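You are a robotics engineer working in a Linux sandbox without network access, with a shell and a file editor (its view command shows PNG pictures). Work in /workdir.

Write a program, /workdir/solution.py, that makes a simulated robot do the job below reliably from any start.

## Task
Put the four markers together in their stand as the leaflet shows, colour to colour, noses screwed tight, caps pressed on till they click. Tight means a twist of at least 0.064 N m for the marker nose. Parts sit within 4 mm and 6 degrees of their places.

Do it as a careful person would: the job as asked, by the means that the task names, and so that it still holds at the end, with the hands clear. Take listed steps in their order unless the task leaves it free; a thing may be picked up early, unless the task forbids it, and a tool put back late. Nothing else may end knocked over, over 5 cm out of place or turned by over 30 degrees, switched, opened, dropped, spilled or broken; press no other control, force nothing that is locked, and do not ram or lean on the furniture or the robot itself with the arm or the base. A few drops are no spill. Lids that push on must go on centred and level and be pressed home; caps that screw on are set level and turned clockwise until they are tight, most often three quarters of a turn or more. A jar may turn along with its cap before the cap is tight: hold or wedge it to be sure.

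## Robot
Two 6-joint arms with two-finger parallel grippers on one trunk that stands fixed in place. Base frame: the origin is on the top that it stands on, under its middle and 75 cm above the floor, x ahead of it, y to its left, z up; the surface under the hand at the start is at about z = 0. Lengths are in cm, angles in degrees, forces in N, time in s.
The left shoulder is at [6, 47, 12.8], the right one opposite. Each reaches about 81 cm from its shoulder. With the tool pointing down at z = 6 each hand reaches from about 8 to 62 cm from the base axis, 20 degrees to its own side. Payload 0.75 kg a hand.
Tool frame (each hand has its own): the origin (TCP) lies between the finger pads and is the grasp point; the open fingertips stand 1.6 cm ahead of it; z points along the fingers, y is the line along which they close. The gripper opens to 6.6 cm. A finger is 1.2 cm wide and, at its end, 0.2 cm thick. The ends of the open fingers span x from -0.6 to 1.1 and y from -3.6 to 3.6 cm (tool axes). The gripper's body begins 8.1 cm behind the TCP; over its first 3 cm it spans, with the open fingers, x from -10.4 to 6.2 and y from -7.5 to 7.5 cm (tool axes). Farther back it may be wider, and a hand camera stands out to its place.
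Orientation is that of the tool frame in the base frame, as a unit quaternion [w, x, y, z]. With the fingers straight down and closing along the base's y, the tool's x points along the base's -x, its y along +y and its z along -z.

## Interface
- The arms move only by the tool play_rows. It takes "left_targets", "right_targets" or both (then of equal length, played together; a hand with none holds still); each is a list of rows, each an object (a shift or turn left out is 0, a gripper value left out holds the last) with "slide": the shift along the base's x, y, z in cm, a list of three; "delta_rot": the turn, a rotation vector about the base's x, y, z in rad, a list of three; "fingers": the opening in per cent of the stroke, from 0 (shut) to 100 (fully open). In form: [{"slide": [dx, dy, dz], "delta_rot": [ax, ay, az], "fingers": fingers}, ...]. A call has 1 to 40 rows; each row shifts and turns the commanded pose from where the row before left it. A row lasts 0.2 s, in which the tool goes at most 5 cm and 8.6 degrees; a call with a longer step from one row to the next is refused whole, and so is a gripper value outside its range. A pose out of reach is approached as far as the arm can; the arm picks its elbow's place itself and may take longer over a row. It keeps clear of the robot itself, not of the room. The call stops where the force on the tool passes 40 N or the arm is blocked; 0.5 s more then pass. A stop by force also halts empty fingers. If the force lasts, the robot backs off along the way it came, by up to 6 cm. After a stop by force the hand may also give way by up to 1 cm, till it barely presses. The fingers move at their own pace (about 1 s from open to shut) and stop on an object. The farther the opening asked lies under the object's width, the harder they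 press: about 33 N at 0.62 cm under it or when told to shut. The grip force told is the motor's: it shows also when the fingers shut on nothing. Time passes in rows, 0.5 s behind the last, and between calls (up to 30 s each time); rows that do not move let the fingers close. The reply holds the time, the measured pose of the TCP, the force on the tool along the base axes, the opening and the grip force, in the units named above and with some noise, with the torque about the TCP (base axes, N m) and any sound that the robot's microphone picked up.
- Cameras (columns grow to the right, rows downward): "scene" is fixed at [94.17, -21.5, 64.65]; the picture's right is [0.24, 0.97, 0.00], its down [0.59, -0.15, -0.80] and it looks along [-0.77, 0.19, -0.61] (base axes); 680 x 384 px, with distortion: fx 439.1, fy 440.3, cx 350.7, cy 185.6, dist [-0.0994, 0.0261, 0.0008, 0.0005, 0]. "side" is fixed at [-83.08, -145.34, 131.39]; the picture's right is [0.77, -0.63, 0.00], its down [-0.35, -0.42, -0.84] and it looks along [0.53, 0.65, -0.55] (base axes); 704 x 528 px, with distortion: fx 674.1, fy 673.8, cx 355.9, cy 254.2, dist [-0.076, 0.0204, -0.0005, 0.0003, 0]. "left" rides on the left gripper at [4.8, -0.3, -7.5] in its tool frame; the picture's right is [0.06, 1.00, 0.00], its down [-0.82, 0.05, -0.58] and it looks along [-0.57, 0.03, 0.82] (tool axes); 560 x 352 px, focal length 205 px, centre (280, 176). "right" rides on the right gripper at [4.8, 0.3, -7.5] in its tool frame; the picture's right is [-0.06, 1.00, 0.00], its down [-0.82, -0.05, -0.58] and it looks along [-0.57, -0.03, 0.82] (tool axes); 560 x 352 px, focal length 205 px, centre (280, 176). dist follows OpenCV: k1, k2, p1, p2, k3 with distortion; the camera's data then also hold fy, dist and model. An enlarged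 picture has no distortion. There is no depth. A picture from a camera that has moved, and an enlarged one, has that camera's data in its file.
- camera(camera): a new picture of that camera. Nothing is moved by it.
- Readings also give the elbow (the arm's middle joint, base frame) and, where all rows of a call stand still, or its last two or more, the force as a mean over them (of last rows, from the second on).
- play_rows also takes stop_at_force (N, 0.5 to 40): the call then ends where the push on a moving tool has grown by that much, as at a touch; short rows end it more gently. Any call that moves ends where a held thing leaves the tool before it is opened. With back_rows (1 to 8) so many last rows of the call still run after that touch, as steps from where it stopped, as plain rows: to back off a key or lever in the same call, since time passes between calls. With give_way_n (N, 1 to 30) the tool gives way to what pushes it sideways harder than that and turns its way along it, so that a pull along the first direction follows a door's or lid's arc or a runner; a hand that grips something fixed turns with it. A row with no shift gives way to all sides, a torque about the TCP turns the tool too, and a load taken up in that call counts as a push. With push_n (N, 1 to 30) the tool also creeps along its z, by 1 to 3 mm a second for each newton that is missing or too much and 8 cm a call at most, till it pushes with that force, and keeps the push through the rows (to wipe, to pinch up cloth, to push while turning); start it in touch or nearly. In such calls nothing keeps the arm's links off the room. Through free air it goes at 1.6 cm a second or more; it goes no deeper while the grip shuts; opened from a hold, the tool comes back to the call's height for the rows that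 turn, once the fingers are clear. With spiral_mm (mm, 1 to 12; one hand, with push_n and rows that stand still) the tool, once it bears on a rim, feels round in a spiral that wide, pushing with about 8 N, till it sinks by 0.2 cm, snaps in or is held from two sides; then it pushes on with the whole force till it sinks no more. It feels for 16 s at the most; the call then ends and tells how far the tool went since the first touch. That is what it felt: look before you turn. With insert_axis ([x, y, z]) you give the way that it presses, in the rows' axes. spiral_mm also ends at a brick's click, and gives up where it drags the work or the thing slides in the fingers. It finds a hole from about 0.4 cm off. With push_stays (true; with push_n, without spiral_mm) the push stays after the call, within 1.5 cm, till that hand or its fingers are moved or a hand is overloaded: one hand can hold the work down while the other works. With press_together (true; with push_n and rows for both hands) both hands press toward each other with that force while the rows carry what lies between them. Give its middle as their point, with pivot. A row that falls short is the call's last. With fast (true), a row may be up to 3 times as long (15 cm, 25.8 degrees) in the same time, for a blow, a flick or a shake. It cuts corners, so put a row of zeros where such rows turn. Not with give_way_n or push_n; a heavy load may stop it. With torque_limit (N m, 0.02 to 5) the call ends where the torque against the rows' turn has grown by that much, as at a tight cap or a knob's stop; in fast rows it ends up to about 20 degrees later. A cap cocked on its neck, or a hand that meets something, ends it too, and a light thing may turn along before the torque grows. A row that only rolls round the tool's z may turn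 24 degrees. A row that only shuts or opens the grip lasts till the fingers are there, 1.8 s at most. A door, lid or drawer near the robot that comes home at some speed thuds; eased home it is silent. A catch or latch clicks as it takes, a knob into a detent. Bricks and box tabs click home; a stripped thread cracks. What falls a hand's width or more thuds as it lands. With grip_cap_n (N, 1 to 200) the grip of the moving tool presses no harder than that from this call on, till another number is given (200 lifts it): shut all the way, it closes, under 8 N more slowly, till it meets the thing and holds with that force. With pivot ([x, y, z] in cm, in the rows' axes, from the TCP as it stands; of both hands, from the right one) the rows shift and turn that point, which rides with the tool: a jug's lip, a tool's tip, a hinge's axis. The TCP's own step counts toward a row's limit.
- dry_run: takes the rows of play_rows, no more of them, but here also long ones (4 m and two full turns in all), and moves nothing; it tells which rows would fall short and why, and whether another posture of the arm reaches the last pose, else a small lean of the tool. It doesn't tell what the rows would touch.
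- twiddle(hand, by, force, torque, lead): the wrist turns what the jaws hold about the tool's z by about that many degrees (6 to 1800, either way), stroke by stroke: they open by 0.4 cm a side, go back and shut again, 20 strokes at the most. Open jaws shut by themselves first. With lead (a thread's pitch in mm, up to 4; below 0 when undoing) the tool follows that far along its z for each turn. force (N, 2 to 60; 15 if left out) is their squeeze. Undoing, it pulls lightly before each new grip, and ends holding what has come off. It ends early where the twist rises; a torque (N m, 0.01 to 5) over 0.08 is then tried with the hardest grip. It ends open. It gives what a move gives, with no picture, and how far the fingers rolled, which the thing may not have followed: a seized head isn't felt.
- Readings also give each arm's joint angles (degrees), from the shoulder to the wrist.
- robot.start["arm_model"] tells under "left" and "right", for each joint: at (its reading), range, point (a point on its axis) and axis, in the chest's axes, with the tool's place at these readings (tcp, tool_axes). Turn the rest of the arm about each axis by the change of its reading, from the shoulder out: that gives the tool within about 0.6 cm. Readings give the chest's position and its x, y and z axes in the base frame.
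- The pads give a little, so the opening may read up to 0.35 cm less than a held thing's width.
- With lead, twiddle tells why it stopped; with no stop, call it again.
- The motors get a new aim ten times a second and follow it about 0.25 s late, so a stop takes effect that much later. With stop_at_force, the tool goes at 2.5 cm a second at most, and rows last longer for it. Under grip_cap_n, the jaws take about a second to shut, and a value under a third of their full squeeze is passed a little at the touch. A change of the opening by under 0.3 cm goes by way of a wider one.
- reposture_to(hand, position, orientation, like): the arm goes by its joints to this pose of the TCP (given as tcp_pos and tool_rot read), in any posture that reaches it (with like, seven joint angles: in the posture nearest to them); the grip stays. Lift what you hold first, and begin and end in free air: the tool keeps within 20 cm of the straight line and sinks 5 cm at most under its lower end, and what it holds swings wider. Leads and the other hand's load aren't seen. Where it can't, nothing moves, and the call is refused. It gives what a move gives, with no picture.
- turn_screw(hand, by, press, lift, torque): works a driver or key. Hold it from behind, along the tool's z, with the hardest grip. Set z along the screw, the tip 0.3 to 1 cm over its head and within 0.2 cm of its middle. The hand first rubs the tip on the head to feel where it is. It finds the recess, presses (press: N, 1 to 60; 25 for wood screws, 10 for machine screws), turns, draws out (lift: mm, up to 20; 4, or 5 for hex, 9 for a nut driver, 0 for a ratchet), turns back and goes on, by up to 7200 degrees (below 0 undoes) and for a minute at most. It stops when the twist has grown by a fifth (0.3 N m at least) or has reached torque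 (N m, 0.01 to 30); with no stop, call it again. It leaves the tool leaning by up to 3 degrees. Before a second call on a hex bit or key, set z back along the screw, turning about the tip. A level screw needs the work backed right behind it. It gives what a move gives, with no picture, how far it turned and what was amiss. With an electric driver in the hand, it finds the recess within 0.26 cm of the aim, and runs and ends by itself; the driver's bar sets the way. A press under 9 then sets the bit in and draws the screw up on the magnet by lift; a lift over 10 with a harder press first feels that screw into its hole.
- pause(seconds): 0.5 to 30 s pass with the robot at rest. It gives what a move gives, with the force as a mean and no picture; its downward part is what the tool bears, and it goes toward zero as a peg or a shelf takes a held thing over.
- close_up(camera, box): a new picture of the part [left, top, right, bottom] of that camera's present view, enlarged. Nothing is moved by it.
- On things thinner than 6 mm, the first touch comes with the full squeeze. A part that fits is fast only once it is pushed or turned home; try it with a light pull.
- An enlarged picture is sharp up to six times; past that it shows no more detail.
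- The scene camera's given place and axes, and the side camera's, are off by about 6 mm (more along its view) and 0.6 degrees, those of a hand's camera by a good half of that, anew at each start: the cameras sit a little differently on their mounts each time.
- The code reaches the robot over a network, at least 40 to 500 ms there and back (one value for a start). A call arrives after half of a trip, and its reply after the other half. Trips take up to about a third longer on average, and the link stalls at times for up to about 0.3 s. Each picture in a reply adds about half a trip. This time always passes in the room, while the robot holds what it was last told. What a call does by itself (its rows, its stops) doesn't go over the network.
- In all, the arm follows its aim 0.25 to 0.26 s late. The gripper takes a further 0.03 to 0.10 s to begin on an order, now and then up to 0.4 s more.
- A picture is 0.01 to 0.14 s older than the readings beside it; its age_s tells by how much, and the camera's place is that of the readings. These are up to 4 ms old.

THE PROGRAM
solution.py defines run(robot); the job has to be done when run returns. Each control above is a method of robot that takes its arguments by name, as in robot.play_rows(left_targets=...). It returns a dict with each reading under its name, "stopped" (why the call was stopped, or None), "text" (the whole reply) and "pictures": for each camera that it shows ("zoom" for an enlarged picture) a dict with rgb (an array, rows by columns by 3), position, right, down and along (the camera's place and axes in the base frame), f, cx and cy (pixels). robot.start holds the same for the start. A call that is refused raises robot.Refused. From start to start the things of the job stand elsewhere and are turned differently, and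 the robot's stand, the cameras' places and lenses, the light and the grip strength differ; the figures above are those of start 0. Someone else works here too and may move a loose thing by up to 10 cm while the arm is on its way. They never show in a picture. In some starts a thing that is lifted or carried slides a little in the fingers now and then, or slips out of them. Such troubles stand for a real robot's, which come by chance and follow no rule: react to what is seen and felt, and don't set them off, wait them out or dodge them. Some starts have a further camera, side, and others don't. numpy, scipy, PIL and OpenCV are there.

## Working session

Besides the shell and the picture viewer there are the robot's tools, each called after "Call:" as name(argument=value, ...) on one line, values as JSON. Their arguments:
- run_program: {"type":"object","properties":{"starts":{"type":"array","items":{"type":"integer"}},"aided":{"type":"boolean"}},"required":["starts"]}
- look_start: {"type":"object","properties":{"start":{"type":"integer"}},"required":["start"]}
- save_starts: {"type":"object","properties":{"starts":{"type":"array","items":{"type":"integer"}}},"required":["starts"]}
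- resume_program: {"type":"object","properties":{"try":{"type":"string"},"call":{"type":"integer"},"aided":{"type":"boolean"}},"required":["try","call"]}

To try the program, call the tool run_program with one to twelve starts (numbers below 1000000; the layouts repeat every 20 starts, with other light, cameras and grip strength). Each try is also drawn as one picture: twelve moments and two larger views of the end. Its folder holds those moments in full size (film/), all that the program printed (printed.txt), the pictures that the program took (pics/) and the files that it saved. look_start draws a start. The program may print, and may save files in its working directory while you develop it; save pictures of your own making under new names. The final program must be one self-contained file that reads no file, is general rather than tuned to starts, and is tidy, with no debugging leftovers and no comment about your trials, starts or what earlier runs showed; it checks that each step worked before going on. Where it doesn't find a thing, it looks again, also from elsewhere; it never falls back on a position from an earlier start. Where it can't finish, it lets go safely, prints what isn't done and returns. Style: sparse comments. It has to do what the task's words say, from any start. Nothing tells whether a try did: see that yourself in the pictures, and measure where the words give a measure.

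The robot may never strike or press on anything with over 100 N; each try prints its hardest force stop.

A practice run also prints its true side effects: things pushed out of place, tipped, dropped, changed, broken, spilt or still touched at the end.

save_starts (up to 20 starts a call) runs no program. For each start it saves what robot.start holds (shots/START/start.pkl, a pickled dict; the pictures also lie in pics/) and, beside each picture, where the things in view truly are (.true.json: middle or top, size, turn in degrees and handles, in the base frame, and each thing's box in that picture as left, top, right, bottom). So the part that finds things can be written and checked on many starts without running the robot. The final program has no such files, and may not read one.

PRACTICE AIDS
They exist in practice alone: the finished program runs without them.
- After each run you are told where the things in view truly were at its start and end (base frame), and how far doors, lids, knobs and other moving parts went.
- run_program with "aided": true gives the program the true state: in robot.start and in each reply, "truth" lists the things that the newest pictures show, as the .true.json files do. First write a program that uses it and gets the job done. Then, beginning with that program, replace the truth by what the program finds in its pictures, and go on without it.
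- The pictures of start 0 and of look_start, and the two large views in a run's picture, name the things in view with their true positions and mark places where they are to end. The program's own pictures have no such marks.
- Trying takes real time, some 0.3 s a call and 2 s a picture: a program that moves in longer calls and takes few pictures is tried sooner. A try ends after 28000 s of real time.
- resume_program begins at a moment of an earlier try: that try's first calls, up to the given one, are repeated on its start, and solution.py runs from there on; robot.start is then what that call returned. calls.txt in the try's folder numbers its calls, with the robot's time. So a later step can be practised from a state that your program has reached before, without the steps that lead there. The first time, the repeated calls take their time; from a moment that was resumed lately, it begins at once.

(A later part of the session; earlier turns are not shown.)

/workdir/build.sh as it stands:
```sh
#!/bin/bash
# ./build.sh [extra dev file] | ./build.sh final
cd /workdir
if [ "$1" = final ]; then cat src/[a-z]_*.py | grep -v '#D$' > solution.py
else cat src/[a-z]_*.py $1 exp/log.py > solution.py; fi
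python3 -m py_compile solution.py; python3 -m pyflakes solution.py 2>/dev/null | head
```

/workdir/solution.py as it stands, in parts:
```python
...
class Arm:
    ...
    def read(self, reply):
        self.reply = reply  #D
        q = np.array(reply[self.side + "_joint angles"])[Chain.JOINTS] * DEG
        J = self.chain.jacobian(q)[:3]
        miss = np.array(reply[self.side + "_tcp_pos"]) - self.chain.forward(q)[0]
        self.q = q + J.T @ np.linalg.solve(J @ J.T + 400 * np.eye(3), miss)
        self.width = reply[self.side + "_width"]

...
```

```bash
cd /workdir; ./build.sh final; md5sum solution.py; wc -l solution.py; grep -n "#D\|note(\|DEV\|open(\|pickle\|truth" solution.py; python3 -c "import ast;ast.parse(open('solution.py').read())"; head -30 solution.py; awk 'length>140' solution.py | wc -l; cp solution.py final_033.py
```

```text
fe7e5a9ef9377aeb5f8aef4fd1f41356  solution.py
2318 solution.py
"""Assembles four markers in their stand: barrels, cartridges, noses, caps."""
import copy
import itertools
import re

import cv2
import numpy as np

DEG = np.pi / 180
UP = np.array([0.0, 0.0, 1.0])
SIDES = ("left", "right")
COLOURS = ("red", "green", "blue", "black")
KINDS = ("barrel", "cartridge", "nose", "cap")


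class Trouble(Exception):
    """A step did not work out."""


class MixedUp(Trouble):
    """Two parts were taken for each other, which has been put right."""


class Slipped(Trouble):
    def __init__(self, arm):
        super().__init__("the %s slipped out of the fingers" % arm.load)
        arm.load = None


# ---------------------------------------------------------------- geometry
1
```

Call:
run_program(starts=[801,803,808,809,813,815,816,818,819,817,807,811])

```text
start 801: the program ran to its end; ended at 1419 s after 823 calls; force stops 0; side effects: none; picture: runs/034_start801/film.png
truly, at the start (base frame, cm): marker stand middle [23.8, 2.1, 1.9], turned -27.0 degrees; marker barrel middle [36.9, 24.0, 5.6], turned -90.0 degrees; ink cartridge middle [31.1, 17.0, 6.1], turned -90.0 degrees; marker barrel middle [25.3, 24.0, 5.6], turned -90.0 degrees; ink cartridge middle [42.7, 17.0, 6.1], turned -90.0 degrees; marker barrel middle [42.7, 24.0, 5.6], turned -90.0 degrees; ink cartridge middle [25.3, 17.0, 6.1], turned -90.0 degrees; marker barrel middle [31.1, 24.0, 5.6], turned -90.0 degrees; ink cartridge middle [36.9, 17.0, 6.1], turned -90.0 degrees; marker nose middle [45.2, -42.6, 1.1], turned 42.0 degrees; nib cap middle [38.0, -32.8, 2.8], turned 147.0 degrees; marker nose middle [23.3, -36.1, 3.0], turned 81.0 degrees; nib cap middle [36.7, -13.2, 2.0], turned 171.0 degrees; marker nose middle [53.4, -27.8, 3.0], turned -34.0 degrees; nib cap middle [45.2, 2.4, 2.0], turned -44.0 degrees; marker nose middle [32.4, -13.7, 3.0], turned -88.0 degrees
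truly, at the end (base frame, cm): marker stand middle [23.8, 2.1, 1.9], turned -27.0 degrees; marker barrel middle [15.2, 7.1, 5.5], turned 63.0 degrees; ink cartridge middle [15.3, 7.1, 6.4], turned 140.0 degrees; marker barrel middle [21.1, 4.2, 5.5], turned -165.0 degrees; ink cartridge middle [21.1, 4.2, 6.4], turned 72.0 degrees; marker barrel middle [27.0, 1.1, 5.5], turned -118.0 degrees; ink cartridge middle [27.0, 1.1, 6.4], turned 76.0 degrees; marker barrel middle [32.9, -1.7, 5.5], turned 26.0 degrees; ink cartridge middle [32.9, -1.8, 6.4], turned 57.0 degrees; marker nose middle [15.2, 7.1, 12.4], turned -112.0 degrees; nib cap middle [15.2, 7.1, 14.2], turned 74.0 degrees; marker nose middle [21.1, 4.2, 12.4], turned -88.0 degrees; nib cap middle [21.1, 4.2, 14.2], turned -160.0 degrees; marker nose middle [27.0, 1.1, 12.4], turned 133.0 degrees; nib cap middle [27.0, 1.1, 14.2], turned -59.0 degrees; marker nose middle [32.9, -1.8, 12.4], turned -50.0 degrees
all four markers are assembled

start 803: the program ran to its end; ended at 1254 s after 744 calls; force stops 0; side effects: none; picture: runs/034_start803/film.png
truly, at the start (base frame, cm): marker stand middle [24.0, 5.8, 1.9], turned 144.0 degrees; marker barrel middle [41.9, 34.0, 5.6], turned -90.0 degrees; ink cartridge middle [36.1, 27.0, 6.1], turned -90.0 degrees; marker barrel middle [30.3, 34.0, 5.6], turned -90.0 degrees; ink cartridge middle [47.7, 27.0, 6.1], turned -90.0 degrees; marker barrel middle [47.7, 34.0, 5.6], turned -90.0 degrees; ink cartridge middle [30.3, 27.0, 6.1], turned -90.0 degrees; marker barrel middle [36.1, 34.0, 5.6], turned -90.0 degrees; ink cartridge middle [41.9, 27.0, 6.1], turned -90.0 degrees; marker nose middle [34.6, -34.8, 3.0], turned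 -121.0 degrees; nib cap middle [42.7, 1.7, 2.0], turned -142.0 degrees; marker nose middle [45.1, -6.7, 3.0], turned 167.0 degrees; nib cap middle [25.0, -6.0, 1.1], turned -98.0 degrees; marker nose middle [21.7, -19.7, 3.0], turned -130.0 degrees; nib cap middle [48.2, -0.6, 2.0], turned 63.0 degrees; marker nose middle [58.5, -21.2, 3.0], turned -82.0 degrees
truly, at the end (base frame, cm): marker stand middle [24.0, 5.7, 1.9], turned 144.0 degrees; marker barrel middle [31.7, -0.6, 5.5], turned 18.0 degrees; ink cartridge middle [31.7, -0.5, 6.4], turned 34.0 degrees; marker barrel middle [26.3, 3.3, 5.5], turned 141.0 degrees; ink cartridge middle [26.3, 3.3, 6.4], turned -142.0 degrees; marker barrel middle [20.9, 7.2, 5.5], turned 53.0 degrees; ink cartridge middle [20.9, 7.2, 6.4], turned 61.0 degrees; marker barrel middle [15.5, 11.0, 5.5], turned 34.0 degrees; ink cartridge middle [15.6, 11.0, 6.4], turned -13.0 degrees; marker nose middle [31.7, -0.6, 12.4], turned -43.0 degrees; nib cap middle [31.7, -0.6, 14.2], turned 175.0 degrees; marker nose middle [26.3, 3.3, 12.4], turned -10.0 degrees; nib cap middle [26.3, 3.3, 14.2], turned -82.0 degrees; marker nose middle [20.9, 7.2, 12.4], turned -57.0 degrees; nib cap middle [20.9, 7.2, 14.2], turned 94.0 degrees; marker nose middle [15.5, 11.0, 12.4], turned 118.0 degrees
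all four markers are assembled

start 808: the program ran to its end; ended at 1261 s after 751 calls; force stops 0; side effects: none; picture: runs/034_start808/film.png
truly, at the start (base frame, cm): marker stand middle [22.2, -3.0, 1.9], turned 35.0 degrees; marker barrel middle [41.9, 24.0, 5.6], turned -90.0 degrees; ink cartridge middle [36.1, 17.0, 6.1], turned -90.0 degrees; marker barrel middle [30.3, 24.0, 5.6], turned -90.0 degrees; ink cartridge middle [47.7, 17.0, 6.1], turned -90.0 degrees; marker barrel middle [47.7, 24.0, 5.6], turned -90.0 degrees; ink cartridge middle [30.3, 17.0, 6.1], turned -90.0 degrees; marker barrel middle [36.1, 24.0, 5.6], turned -90.0 degrees; ink cartridge middle [41.9, 17.0, 6.1], turned -90.0 degrees; marker nose middle [45.3, 0.7, 3.0], turned 71.0 degrees; nib cap middle [32.2, -35.0, 1.1], turned 177.0 degrees; marker nose middle [51.6, 5.6, 3.0], turned -63.0 degrees; nib cap middle [50.4, -10.6, 2.0], turned 63.0 degrees; marker nose middle [46.1, -29.1, 3.8], turned 35.0 degrees; nib cap middle [25.3, -39.7, 2.0], turned 77.0 degrees; marker nose middle [23.0, -19.7, 3.0], turned -110.0 degrees
truly, at the end (base frame, cm): marker stand middle [22.1, -3.0, 1.9], turned 35.0 degrees; marker barrel middle [13.7, -8.2, 5.5], turned 39.0 degrees; ink cartridge middle [13.7, -8.3, 6.4], turned 52.0 degrees; marker barrel middle [19.1, -4.4, 5.5], turned 50.0 degrees; ink cartridge middle [19.1, -4.5, 6.4], turned 32.0 degrees; marker barrel middle [24.5, -0.5, 5.5], turned 179.0 degrees; ink cartridge middle [24.5, -0.5, 6.4], turned 42.0 degrees; marker barrel middle [29.9, 3.3, 5.5], turned 46.0 degrees; ink cartridge middle [29.9, 3.3, 6.4], turned 20.0 degrees; marker nose middle [13.7, -8.2, 12.4], turned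 -148.0 degrees; nib cap middle [13.7, -8.2, 14.2], turned 132.0 degrees; marker nose middle [19.1, -4.4, 12.4], turned 72.0 degrees; nib cap middle [19.1, -4.4, 14.2], turned 93.0 degrees; marker nose middle [24.5, -0.5, 12.4], turned -176.0 degrees; nib cap middle [24.5, -0.5, 14.2], turned -73.0 degrees; marker nose middle [29.9, 3.3, 12.4], turned -106.0 degrees
all four markers are assembled

start 809: the program ran to its end; ended at 1388 s after 801 calls; force stops 0; side effects: none; picture: runs/034_start809/film.png
truly, at the start (base frame, cm): marker stand middle [31.6, 6.6, 1.9], turned -175.0 degrees; marker barrel middle [36.9, 29.0, 5.6], turned -90.0 degrees; ink cartridge middle [31.1, 22.0, 6.1], turned -90.0 degrees; marker barrel middle [25.3, 29.0, 5.6], turned -90.0 degrees; ink cartridge middle [42.7, 22.0, 6.1], turned -90.0 degrees; marker barrel middle [42.7, 29.0, 5.6], turned -90.0 degrees; ink cartridge middle [25.3, 22.0, 6.1], turned -90.0 degrees; marker barrel middle [31.1, 29.0, 5.6], turned -90.0 degrees; ink cartridge middle [36.9, 22.0, 6.1], turned -90.0 degrees; marker nose middle [39.8, -22.6, 3.8], turned 174.0 degrees; nib cap middle [51.6, -22.3, 2.0], turned 108.0 degrees; marker nose middle [40.6, -7.3, 3.0], turned -154.0 degrees; nib cap middle [19.0, -10.2, 2.0], turned -67.0 degrees; marker nose middle [34.4, -20.0, 3.8], turned 103.0 degrees; nib cap middle [35.5, -7.0, 2.0], turned 34.0 degrees; marker nose middle [17.2, -23.3, 3.0], turned 76.0 degrees
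truly, at the end (base frame, cm): marker stand middle [31.7, 6.6, 1.9], turned -175.0 degrees; marker barrel middle [41.5, 6.9, 5.5], turned -69.0 degrees; ink cartridge middle [41.5, 6.9, 6.4], turned 51.0 degrees; marker barrel middle [35.1, 6.3, 5.5], turned -116.0 degrees; ink cartridge middle [35.1, 6.4, 6.4], turned 64.0 degrees; marker barrel middle [28.4, 5.7, 5.5], turned 166.0 degrees; ink cartridge middle [28.4, 5.7, 6.4], turned 165.0 degrees; marker barrel middle [21.8, 5.1, 5.5], turned -162.0 degrees; ink cartridge middle [21.8, 5.1, 6.4], turned 126.0 degrees; marker nose middle [41.5, 6.9, 12.4], turned -135.0 degrees; nib cap middle [41.5, 6.9, 14.2], turned 62.0 degrees; marker nose middle [35.1, 6.3, 12.4], turned -15.0 degrees; nib cap middle [35.1, 6.3, 14.2], turned -56.0 degrees; marker nose middle [28.4, 5.7, 12.4], turned -6.0 degrees; nib cap middle [28.4, 5.7, 14.2], turned 35.0 degrees; marker nose middle [21.8, 5.1, 12.4], turned 173.0 degrees
all four markers are assembled

start 813: the program ran to its end; ended at 1551 s after 782 calls; force stops 0; side effects: none; picture: runs/034_start813/film.png
truly, at the start (base frame, cm): marker stand middle [15.6, 12.4, 1.9], turned 10.0 degrees; marker barrel middle [31.9, 34.0, 5.6], turned -90.0 degrees; ink cartridge middle [26.1, 27.0, 6.1], turned -90.0 degrees; marker barrel middle [20.3, 34.0, 5.6], turned -90.0 degrees; ink cartridge middle [37.7, 27.0, 6.1], turned -90.0 degrees; marker barrel middle [37.7, 34.0, 5.6], turned -90.0 degrees; ink cartridge middle [20.3, 27.0, 6.1], turned -90.0 degrees; marker barrel middle [26.1, 34.0, 5.6], turned -90.0 degrees; ink cartridge middle [31.9, 27.0, 6.1], turned -90.0 degrees; marker nose middle [15.7, -28.8, 3.0], turned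 -53.0 degrees; nib cap middle [31.2, -31.1, 2.0], turned -126.0 degrees; marker nose middle [35.1, -18.6, 3.8], turned 150.0 degrees; nib cap middle [35.1, -4.4, 2.0], turned 23.0 degrees; marker nose middle [44.3, -18.7, 3.0], turned -17.0 degrees; nib cap middle [12.6, -0.5, 2.0], turned -174.0 degrees; marker nose middle [28.7, -2.9, 3.0], turned 142.0 degrees
truly, at the end (base frame, cm): marker stand middle [15.6, 12.4, 1.9], turned 10.0 degrees; marker barrel middle [5.7, 11.3, 5.5], turned 51.0 degrees; ink cartridge middle [5.7, 11.2, 6.4], turned -121.0 degrees; marker barrel middle [12.1, 12.3, 5.5], turned -83.0 degrees; ink cartridge middle [12.1, 12.3, 6.4], turned -123.0 degrees; marker barrel middle [18.7, 13.5, 5.5], turned -77.0 degrees; ink cartridge middle [18.8, 13.5, 6.4], turned -35.0 degrees; marker barrel middle [25.2, 14.8, 5.5], turned -46.0 degrees; ink cartridge middle [25.2, 14.8, 6.4], turned -32.0 degrees; marker nose middle [5.7, 11.3, 12.4], turned 42.0 degrees; nib cap middle [5.7, 11.3, 14.2], turned -168.0 degrees; marker nose middle [12.1, 12.3, 12.4], turned -126.0 degrees; nib cap middle [12.1, 12.3, 14.2], turned 3.0 degrees; marker nose middle [18.7, 13.5, 12.4], turned 132.0 degrees; nib cap middle [18.7, 13.5, 14.2], turned -21.0 degrees; marker nose middle [25.2, 14.8, 12.4], turned -24.0 degrees
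all four markers are assembled

start 815: the program ran to its end; ended at 1464 s after 851 calls; force stops 0; side effects: none; picture: runs/034_start815/film.png
truly, at the start (base frame, cm): marker stand middle [21.0, 9.2, 1.9], turned -165.0 degrees; marker barrel middle [36.9, 29.0, 5.6], turned -90.0 degrees; ink cartridge middle [31.1, 22.0, 6.1], turned -90.0 degrees; marker barrel middle [25.3, 29.0, 5.6], turned -90.0 degrees; ink cartridge middle [42.7, 22.0, 6.1], turned -90.0 degrees; marker barrel middle [42.7, 29.0, 5.6], turned -90.0 degrees; ink cartridge middle [25.3, 22.0, 6.1], turned -90.0 degrees; marker barrel middle [31.1, 29.0, 5.6], turned -90.0 degrees; ink cartridge middle [36.9, 22.0, 6.1], turned -90.0 degrees; marker nose middle [18.2, -3.0, 3.0], turned -57.0 degrees; nib cap middle [29.2, -26.2, 2.8], turned 111.0 degrees; marker nose middle [22.2, -26.9, 3.8], turned -52.0 degrees; nib cap middle [17.9, -17.2, 2.0], turned 115.0 degrees; marker nose middle [37.0, -32.4, 3.0], turned -78.0 degrees; nib cap middle [40.1, -23.6, 2.8], turned -112.0 degrees; marker nose middle [36.6, -37.8, 3.0], turned 155.0 degrees
truly, at the end (base frame, cm): marker stand middle [21.0, 9.2, 1.9], turned -165.0 degrees; marker barrel middle [30.8, 11.3, 5.5], turned 159.0 degrees; ink cartridge middle [30.8, 11.3, 6.4], turned 175.0 degrees; marker barrel middle [24.3, 9.5, 5.5], turned 172.0 degrees; ink cartridge middle [24.3, 9.5, 6.4], turned 146.0 degrees; marker barrel middle [17.9, 7.8, 5.5], turned 106.0 degrees; ink cartridge middle [17.9, 7.8, 6.4], turned 145.0 degrees; marker barrel middle [11.6, 6.0, 5.5], turned 121.0 degrees; ink cartridge middle [11.6, 6.0, 6.4], turned 105.0 degrees; marker nose middle [30.8, 11.3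, 12.4], turned -79.0 degrees; nib cap middle [30.8, 11.3, 14.2], turned 5.0 degrees; marker nose middle [24.3, 9.5, 12.4], turned -91.0 degrees; nib cap middle [24.3, 9.5, 14.2], turned 8.0 degrees; marker nose middle [17.9, 7.8, 12.4], turned 49.0 degrees; nib cap middle [17.9, 7.8, 14.2], turned -68.0 degrees; marker nose middle [11.6, 6.0, 12.4], turned -69.0 degrees
all four markers are assembled

start 816: the program ran to its end; ended at 1371 s after 856 calls; force stops 0; side effects: none; picture: runs/034_start816/film.png
truly, at the start (base frame, cm): marker stand middle [23.2, 6.7, 1.9], turned 16.0 degrees; marker barrel middle [31.9, 29.0, 5.6], turned -90.0 degrees; ink cartridge middle [26.1, 22.0, 6.1], turned -90.0 degrees; marker barrel middle [20.3, 29.0, 5.6], turned -90.0 degrees; ink cartridge middle [37.7, 22.0, 6.1], turned -90.0 degrees; marker barrel middle [37.7, 29.0, 5.6], turned -90.0 degrees; ink cartridge middle [20.3, 22.0, 6.1], turned -90.0 degrees; marker barrel middle [26.1, 29.0, 5.6], turned -90.0 degrees; ink cartridge middle [31.9, 22.0, 6.1], turned -90.0 degrees; marker nose middle [23.6, -25.6, 3.8], turned -62.0 degrees; nib cap middle [32.6, -7.3, 2.0], turned -14.0 degrees; marker nose middle [19.5, -10.5, 3.0], turned -46.0 degrees; nib cap middle [34.0, -24.8, 2.8], turned 46.0 degrees; marker nose middle [35.9, -32.4, 3.0], turned -120.0 degrees; nib cap middle [28.9, -16.1, 2.8], turned -159.0 degrees; marker nose middle [46.7, -25.4, 3.0], turned 132.0 degrees
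truly, at the end (base frame, cm): marker stand middle [23.2, 6.7, 1.9], turned 16.0 degrees; marker barrel middle [13.5, 4.5, 5.5], turned -14.0 degrees; ink cartridge middle [13.5, 4.5, 6.4], turned -73.0 degrees; marker barrel middle [19.8, 6.3, 5.5], turned 29.0 degrees; ink cartridge middle [19.8, 6.3, 6.4], turned -142.0 degrees; marker barrel middle [26.2, 8.2, 5.5], turned 30.0 degrees; ink cartridge middle [26.1, 8.2, 6.4], turned 34.0 degrees; marker barrel middle [32.6, 10.0, 5.5], turned 104.0 degrees; ink cartridge middle [32.7, 10.0, 6.4], turned 115.0 degrees; marker nose middle [13.5, 4.5, 12.4], turned 1.0 degrees; nib cap middle [13.5, 4.5, 14.2], turned 17.0 degrees; marker nose middle [19.8, 6.3, 12.4], turned 73.0 degrees; nib cap middle [19.8, 6.3, 14.2], turned 90.0 degrees; marker nose middle [26.2, 8.2, 12.4], turned 4.0 degrees; nib cap middle [26.2, 8.2, 14.2], turned 111.0 degrees; marker nose middle [32.6, 10.0, 12.4], turned -131.0 degrees
all four markers are assembled

start 818: the program ran to its end; ended at 1467 s after 795 calls; force stops 0; side effects: none; picture: runs/034_start818/film.png
truly, at the start (base frame, cm): marker stand middle [26.1, 1.4, 1.9], turned -174.0 degrees; marker barrel middle [31.9, 29.0, 5.6], turned -90.0 degrees; ink cartridge middle [26.1, 22.0, 6.1], turned -90.0 degrees; marker barrel middle [20.3, 29.0, 5.6], turned -90.0 degrees; ink cartridge middle [37.7, 22.0, 6.1], turned -90.0 degrees; marker barrel middle [37.7, 29.0, 5.6], turned -90.0 degrees; ink cartridge middle [20.3, 22.0, 6.1], turned -90.0 degrees; marker barrel middle [26.1, 29.0, 5.6], turned -90.0 degrees; ink cartridge middle [31.9, 22.0, 6.1], turned -90.0 degrees; marker nose middle [13.3, -20.7, 3.0], turned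 -175.0 degrees; nib cap middle [35.8, -23.1, 2.8], turned -19.0 degrees; marker nose middle [38.9, -16.1, 3.8], turned -112.0 degrees; nib cap middle [20.4, -15.4, 2.8], turned -25.0 degrees; marker nose middle [38.4, 12.3, 3.0], turned 14.0 degrees; nib cap middle [18.6, -31.0, 1.1], turned -178.0 degrees; marker nose middle [30.2, -10.1, 3.0], turned 56.0 degrees
truly, at the end (base frame, cm): marker stand middle [26.1, 1.4, 1.9], turned -174.0 degrees; marker barrel middle [36.0, 1.8, 5.5], turned 20.0 degrees; ink cartridge middle [35.9, 1.8, 6.4], turned 22.0 degrees; marker barrel middle [29.4, 1.1, 5.5], turned -128.0 degrees; ink cartridge middle [29.4, 1.1, 6.4], turned 67.0 degrees; marker barrel middle [23.0, 0.5, 5.5], turned -32.0 degrees; ink cartridge middle [22.9, 0.4, 6.4], turned 48.0 degrees; marker barrel middle [16.3, -0.2, 5.5], turned 23.0 degrees; ink cartridge middle [16.3, -0.2, 6.4], turned -95.0 degrees; marker nose middle [36.0, 1.8, 12.4], turned 54.0 degrees; nib cap middle [36.0, 1.8, 14.2], turned -110.0 degrees; marker nose middle [29.4, 1.1, 12.4], turned 94.0 degrees; nib cap middle [29.4, 1.1, 14.2], turned -28.0 degrees; marker nose middle [23.0, 0.5, 12.4], turned -51.0 degrees; nib cap middle [23.0, 0.5, 14.2], turned 104.0 degrees; marker nose middle [16.3, -0.2, 12.4], turned -159.0 degrees
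all four markers are assembled

start 819: the program ran to its end; ended at 1456 s after 760 calls; force stops 0; side effects: none; picture: runs/034_start819/film.png
truly, at the start (base frame, cm): marker stand middle [24.5, 1.4, 1.9], turned -95.0 degrees; marker barrel middle [32.4, 28.8, 5.6], turned -91.0 degrees; ink cartridge middle [26.4, 22.0, 6.1], turned -91.0 degrees; marker barrel middle [20.8, 29.1, 5.6], turned -91.0 degrees; ink cartridge middle [38.0, 21.7, 6.1], turned -91.0 degrees; marker barrel middle [38.2, 28.7, 5.6], turned -91.0 degrees; ink cartridge middle [20.6, 22.1, 6.1], turned -91.0 degrees; marker barrel middle [26.6, 29.0, 5.6], turned -91.0 degrees; ink cartridge middle [32.2, 21.8, 6.1], turned -91.0 degrees; marker nose middle [29.5, -40.6, 3.0], turned -80.0 degrees; nib cap middle [15.8, -9.9, 2.0], turned 93.0 degrees; marker nose middle [33.5, -32.9, 3.0], turned 166.0 degrees; nib cap middle [39.9, 9.7, 2.0], turned -175.0 degrees; marker nose middle [33.5, -1.5, 3.0], turned 71.0 degrees; nib cap middle [36.5, 14.6, 2.0], turned 164.0 degrees; marker nose middle [14.7, 7.9, 3.0], turned 3.0 degrees
truly, at the end (base frame, cm): marker stand middle [24.5, 1.4, 1.9], turned -95.0 degrees; marker barrel middle [26.0, 11.2, 5.5], turned 102.0 degrees; ink cartridge middle [26.0, 11.3, 6.4], turned 110.0 degrees; marker barrel middle [25.4, 4.7, 5.5], turned 138.0 degrees; ink cartridge middle [25.4, 4.7, 6.4], turned 127.0 degrees; marker barrel middle [24.7, -1.9, 5.5], turned 82.0 degrees; ink cartridge middle [24.7, -1.9, 6.4], turned 115.0 degrees; marker barrel middle [24.2, -8.5, 5.5], turned 63.0 degrees; ink cartridge middle [24.2, -8.5, 6.4], turned -25.0 degrees; marker nose middle [26.0, 11.2, 12.4], turned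 -118.0 degrees; nib cap middle [26.0, 11.2, 14.2], turned -160.0 degrees; marker nose middle [25.4, 4.7, 12.4], turned 155.0 degrees; nib cap middle [25.4, 4.7, 14.2], turned -86.0 degrees; marker nose middle [24.7, -1.9, 12.4], turned 84.0 degrees; nib cap middle [24.7, -1.9, 14.2], turned 119.0 degrees; marker nose middle [24.2, -8.5, 12.4], turned -154.0 degrees
green cap: the green cap is not where it was
all four markers are assembled

start 817: the program ran to its end; ended at 1384 s after 821 calls; force stops 0; side effects: none; picture: runs/034_start817/film.png
truly, at the start (base frame, cm): marker stand middle [28.6, -4.5, 1.9], turned 160.0 degrees; marker barrel middle [41.9, 24.0, 5.6], turned -90.0 degrees; ink cartridge middle [36.1, 17.0, 6.1], turned -90.0 degrees; marker barrel middle [30.3, 24.0, 5.6], turned -90.0 degrees; ink cartridge middle [47.7, 17.0, 6.1], turned -90.0 degrees; marker barrel middle [47.7, 24.0, 5.6], turned -90.0 degrees; ink cartridge middle [30.3, 17.0, 6.1], turned -90.0 degrees; marker barrel middle [36.1, 24.0, 5.6], turned -90.0 degrees; ink cartridge middle [41.9, 17.0, 6.1], turned -90.0 degrees; marker nose middle [39.0, 7.1, 3.0], turned -10.0 degrees; nib cap middle [56.8, -32.2, 2.0], turned 124.0 degrees; marker nose middle [22.6, -28.5, 3.0], turned -8.0 degrees; nib cap middle [26.5, -23.3, 2.8], turned 67.0 degrees; marker nose middle [39.5, -19.4, 3.8], turned 21.0 degrees; nib cap middle [52.6, -24.4, 1.2], turned 102.0 degrees; marker nose middle [46.8, -10.0, 3.0], turned 165.0 degrees
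truly, at the end (base frame, cm): marker stand middle [28.6, -4.5, 1.9], turned 160.0 degrees; marker barrel middle [37.7, -8.5, 5.5], turned 147.0 degrees; ink cartridge middle [37.7, -8.4, 6.4], turned -102.0 degrees; marker barrel middle [31.4, -6.2, 5.5], turned -42.0 degrees; ink cartridge middle [31.4, -6.2, 6.4], turned -35.0 degrees; marker barrel middle [25.2, -3.9, 5.5], turned 32.0 degrees; ink cartridge middle [25.2, -3.9, 6.4], turned 49.0 degrees; marker barrel middle [19.1, -1.6, 5.5], turned -76.0 degrees; ink cartridge middle [19.1, -1.6, 6.4], turned 2.0 degrees; marker nose middle [37.7, -8.5, 12.4], turned 102.0 degrees; nib cap middle [37.7, -8.5, 14.2], turned 153.0 degrees; marker nose middle [31.4, -6.2, 12.4], turned -169.0 degrees; nib cap middle [31.4, -6.2, 14.2], turned -130.0 degrees; marker nose middle [25.2, -3.9, 12.4], turned -28.0 degrees; nib cap middle [25.2, -3.9, 14.2], turned -102.0 degrees; marker nose middle [19.1, -1.6, 12.4], turned 77.0 degrees
all four markers are assembled

start 807: the program ran to its end; ended at 1420 s after 835 calls; force stops 0; side effects: none; picture: runs/034_start807/film.png
truly, at the start (base frame, cm): marker stand middle [33.9, -3.6, 1.9], turned -89.0 degrees; marker barrel middle [42.1, 24.1, 5.6], turned -90.0 degrees; ink cartridge middle [36.2, 17.1, 6.1], turned -90.0 degrees; marker barrel middle [30.5, 24.2, 5.6], turned -90.0 degrees; ink cartridge middle [47.8, 17.1, 6.1], turned -90.0 degrees; marker barrel middle [47.9, 24.1, 5.6], turned -90.0 degrees; ink cartridge middle [30.4, 17.2, 6.1], turned -90.0 degrees; marker barrel middle [36.3, 24.1, 5.6], turned -90.0 degrees; ink cartridge middle [42.0, 17.1, 6.1], turned -90.0 degrees; marker nose middle [24.4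, -20.6, 3.0], turned 64.0 degrees; nib cap middle [34.6, -20.4, 2.8], turned -59.0 degrees; marker nose middle [22.5, 0.8, 3.0], turned 119.0 degrees; nib cap middle [44.8, -24.0, 2.8], turned -168.0 degrees; marker nose middle [55.6, -28.0, 3.0], turned 19.0 degrees; nib cap middle [42.9, -9.6, 2.0], turned -71.0 degrees; marker nose middle [22.6, -5.0, 3.0], turned -48.0 degrees
truly, at the end (base frame, cm): marker stand middle [33.9, -3.6, 1.9], turned -89.0 degrees; marker barrel middle [34.4, 6.3, 5.5], turned 70.0 degrees; ink cartridge middle [34.4, 6.4, 6.4], turned 94.0 degrees; marker barrel middle [34.4, -0.3, 5.5], turned 72.0 degrees; ink cartridge middle [34.5, -0.3, 6.4], turned 73.0 degrees; marker barrel middle [34.5, -7.0, 5.5], turned 179.0 degrees; ink cartridge middle [34.5, -7.0, 6.4], turned -142.0 degrees; marker barrel middle [34.6, -13.6, 5.5], turned 142.0 degrees; ink cartridge middle [34.5, -13.6, 6.4], turned 123.0 degrees; marker nose middle [34.4, 6.3, 12.4], turned 30.0 degrees; nib cap middle [34.4, 6.3, 14.2], turned -150.0 degrees; marker nose middle [34.4, -0.3, 12.4], turned -62.0 degrees; nib cap middle [34.4, -0.3, 14.2], turned -135.0 degrees; marker nose middle [34.5, -7.0, 12.4], turned 140.0 degrees; nib cap middle [34.5, -6.9, 14.2], turned 63.0 degrees; marker nose middle [34.6, -13.6, 12.4], turned 179.0 degrees
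all four markers are assembled

start 811: the program ran to its end; ended at 1644 s after 913 calls; force stops 0; side effects: none; picture: runs/034_start811/film.png
truly, at the start (base frame, cm): marker stand middle [35.2, 0.2, 1.9], turned 173.0 degrees; marker barrel middle [41.9, 24.0, 5.6], turned -90.0 degrees; ink cartridge middle [36.1, 17.0, 6.1], turned -90.0 degrees; marker barrel middle [30.3, 24.0, 5.6], turned -90.0 degrees; ink cartridge middle [47.7, 17.0, 6.1], turned -90.0 degrees; marker barrel middle [47.7, 24.0, 5.6], turned -90.0 degrees; ink cartridge middle [30.3, 17.0, 6.1], turned -90.0 degrees; marker barrel middle [36.1, 24.0, 5.6], turned -90.0 degrees; ink cartridge middle [41.9, 17.0, 6.1], turned -90.0 degrees; marker nose middle [44.1, -28.9, 3.8], turned 36.0 degrees; nib cap middle [31.2, -14.5, 2.0], turned 138.0 degrees; marker nose middle [32.8, -41.2, 3.0], turned -23.0 degrees; nib cap middle [25.2, -40.0, 2.0], turned -151.0 degrees; marker nose middle [49.5, -30.9, 3.8], turned -120.0 degrees; nib cap middle [32.4, -22.7, 2.8], turned -78.0 degrees; marker nose middle [33.8, 9.8, 3.0], turned -71.0 degrees
truly, at the end (base frame, cm): marker stand middle [35.2, 0.3, 1.9], turned 173.0 degrees; marker barrel middle [45.0, -1.6, 5.5], turned -178.0 degrees; ink cartridge middle [44.9, -1.6, 6.4], turned -57.0 degrees; marker barrel middle [38.5, -0.7, 5.5], turned 46.0 degrees; ink cartridge middle [38.6, -0.7, 6.4], turned 31.0 degrees; marker barrel middle [31.9, 0.1, 5.5], turned 5.0 degrees; ink cartridge middle [31.9, 0.1, 6.4], turned 13.0 degrees; marker barrel middle [25.3, 0.9, 5.5], turned -81.0 degrees; ink cartridge middle [25.3, 0.9, 6.4], turned -3.0 degrees; marker nose middle [45.0, -1.6, 12.4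], turned -111.0 degrees; nib cap middle [45.0, -1.6, 14.2], turned -101.0 degrees; marker nose middle [38.5, -0.7, 12.4], turned -66.0 degrees; nib cap middle [38.5, -0.7, 14.2], turned -14.0 degrees; marker nose middle [31.9, 0.1, 12.4], turned -60.0 degrees; nib cap middle [31.9, 0.1, 14.2], turned -48.0 degrees; marker nose middle [25.3, 0.9, 12.4], turned -75.0 degrees
all four markers are assembled
```

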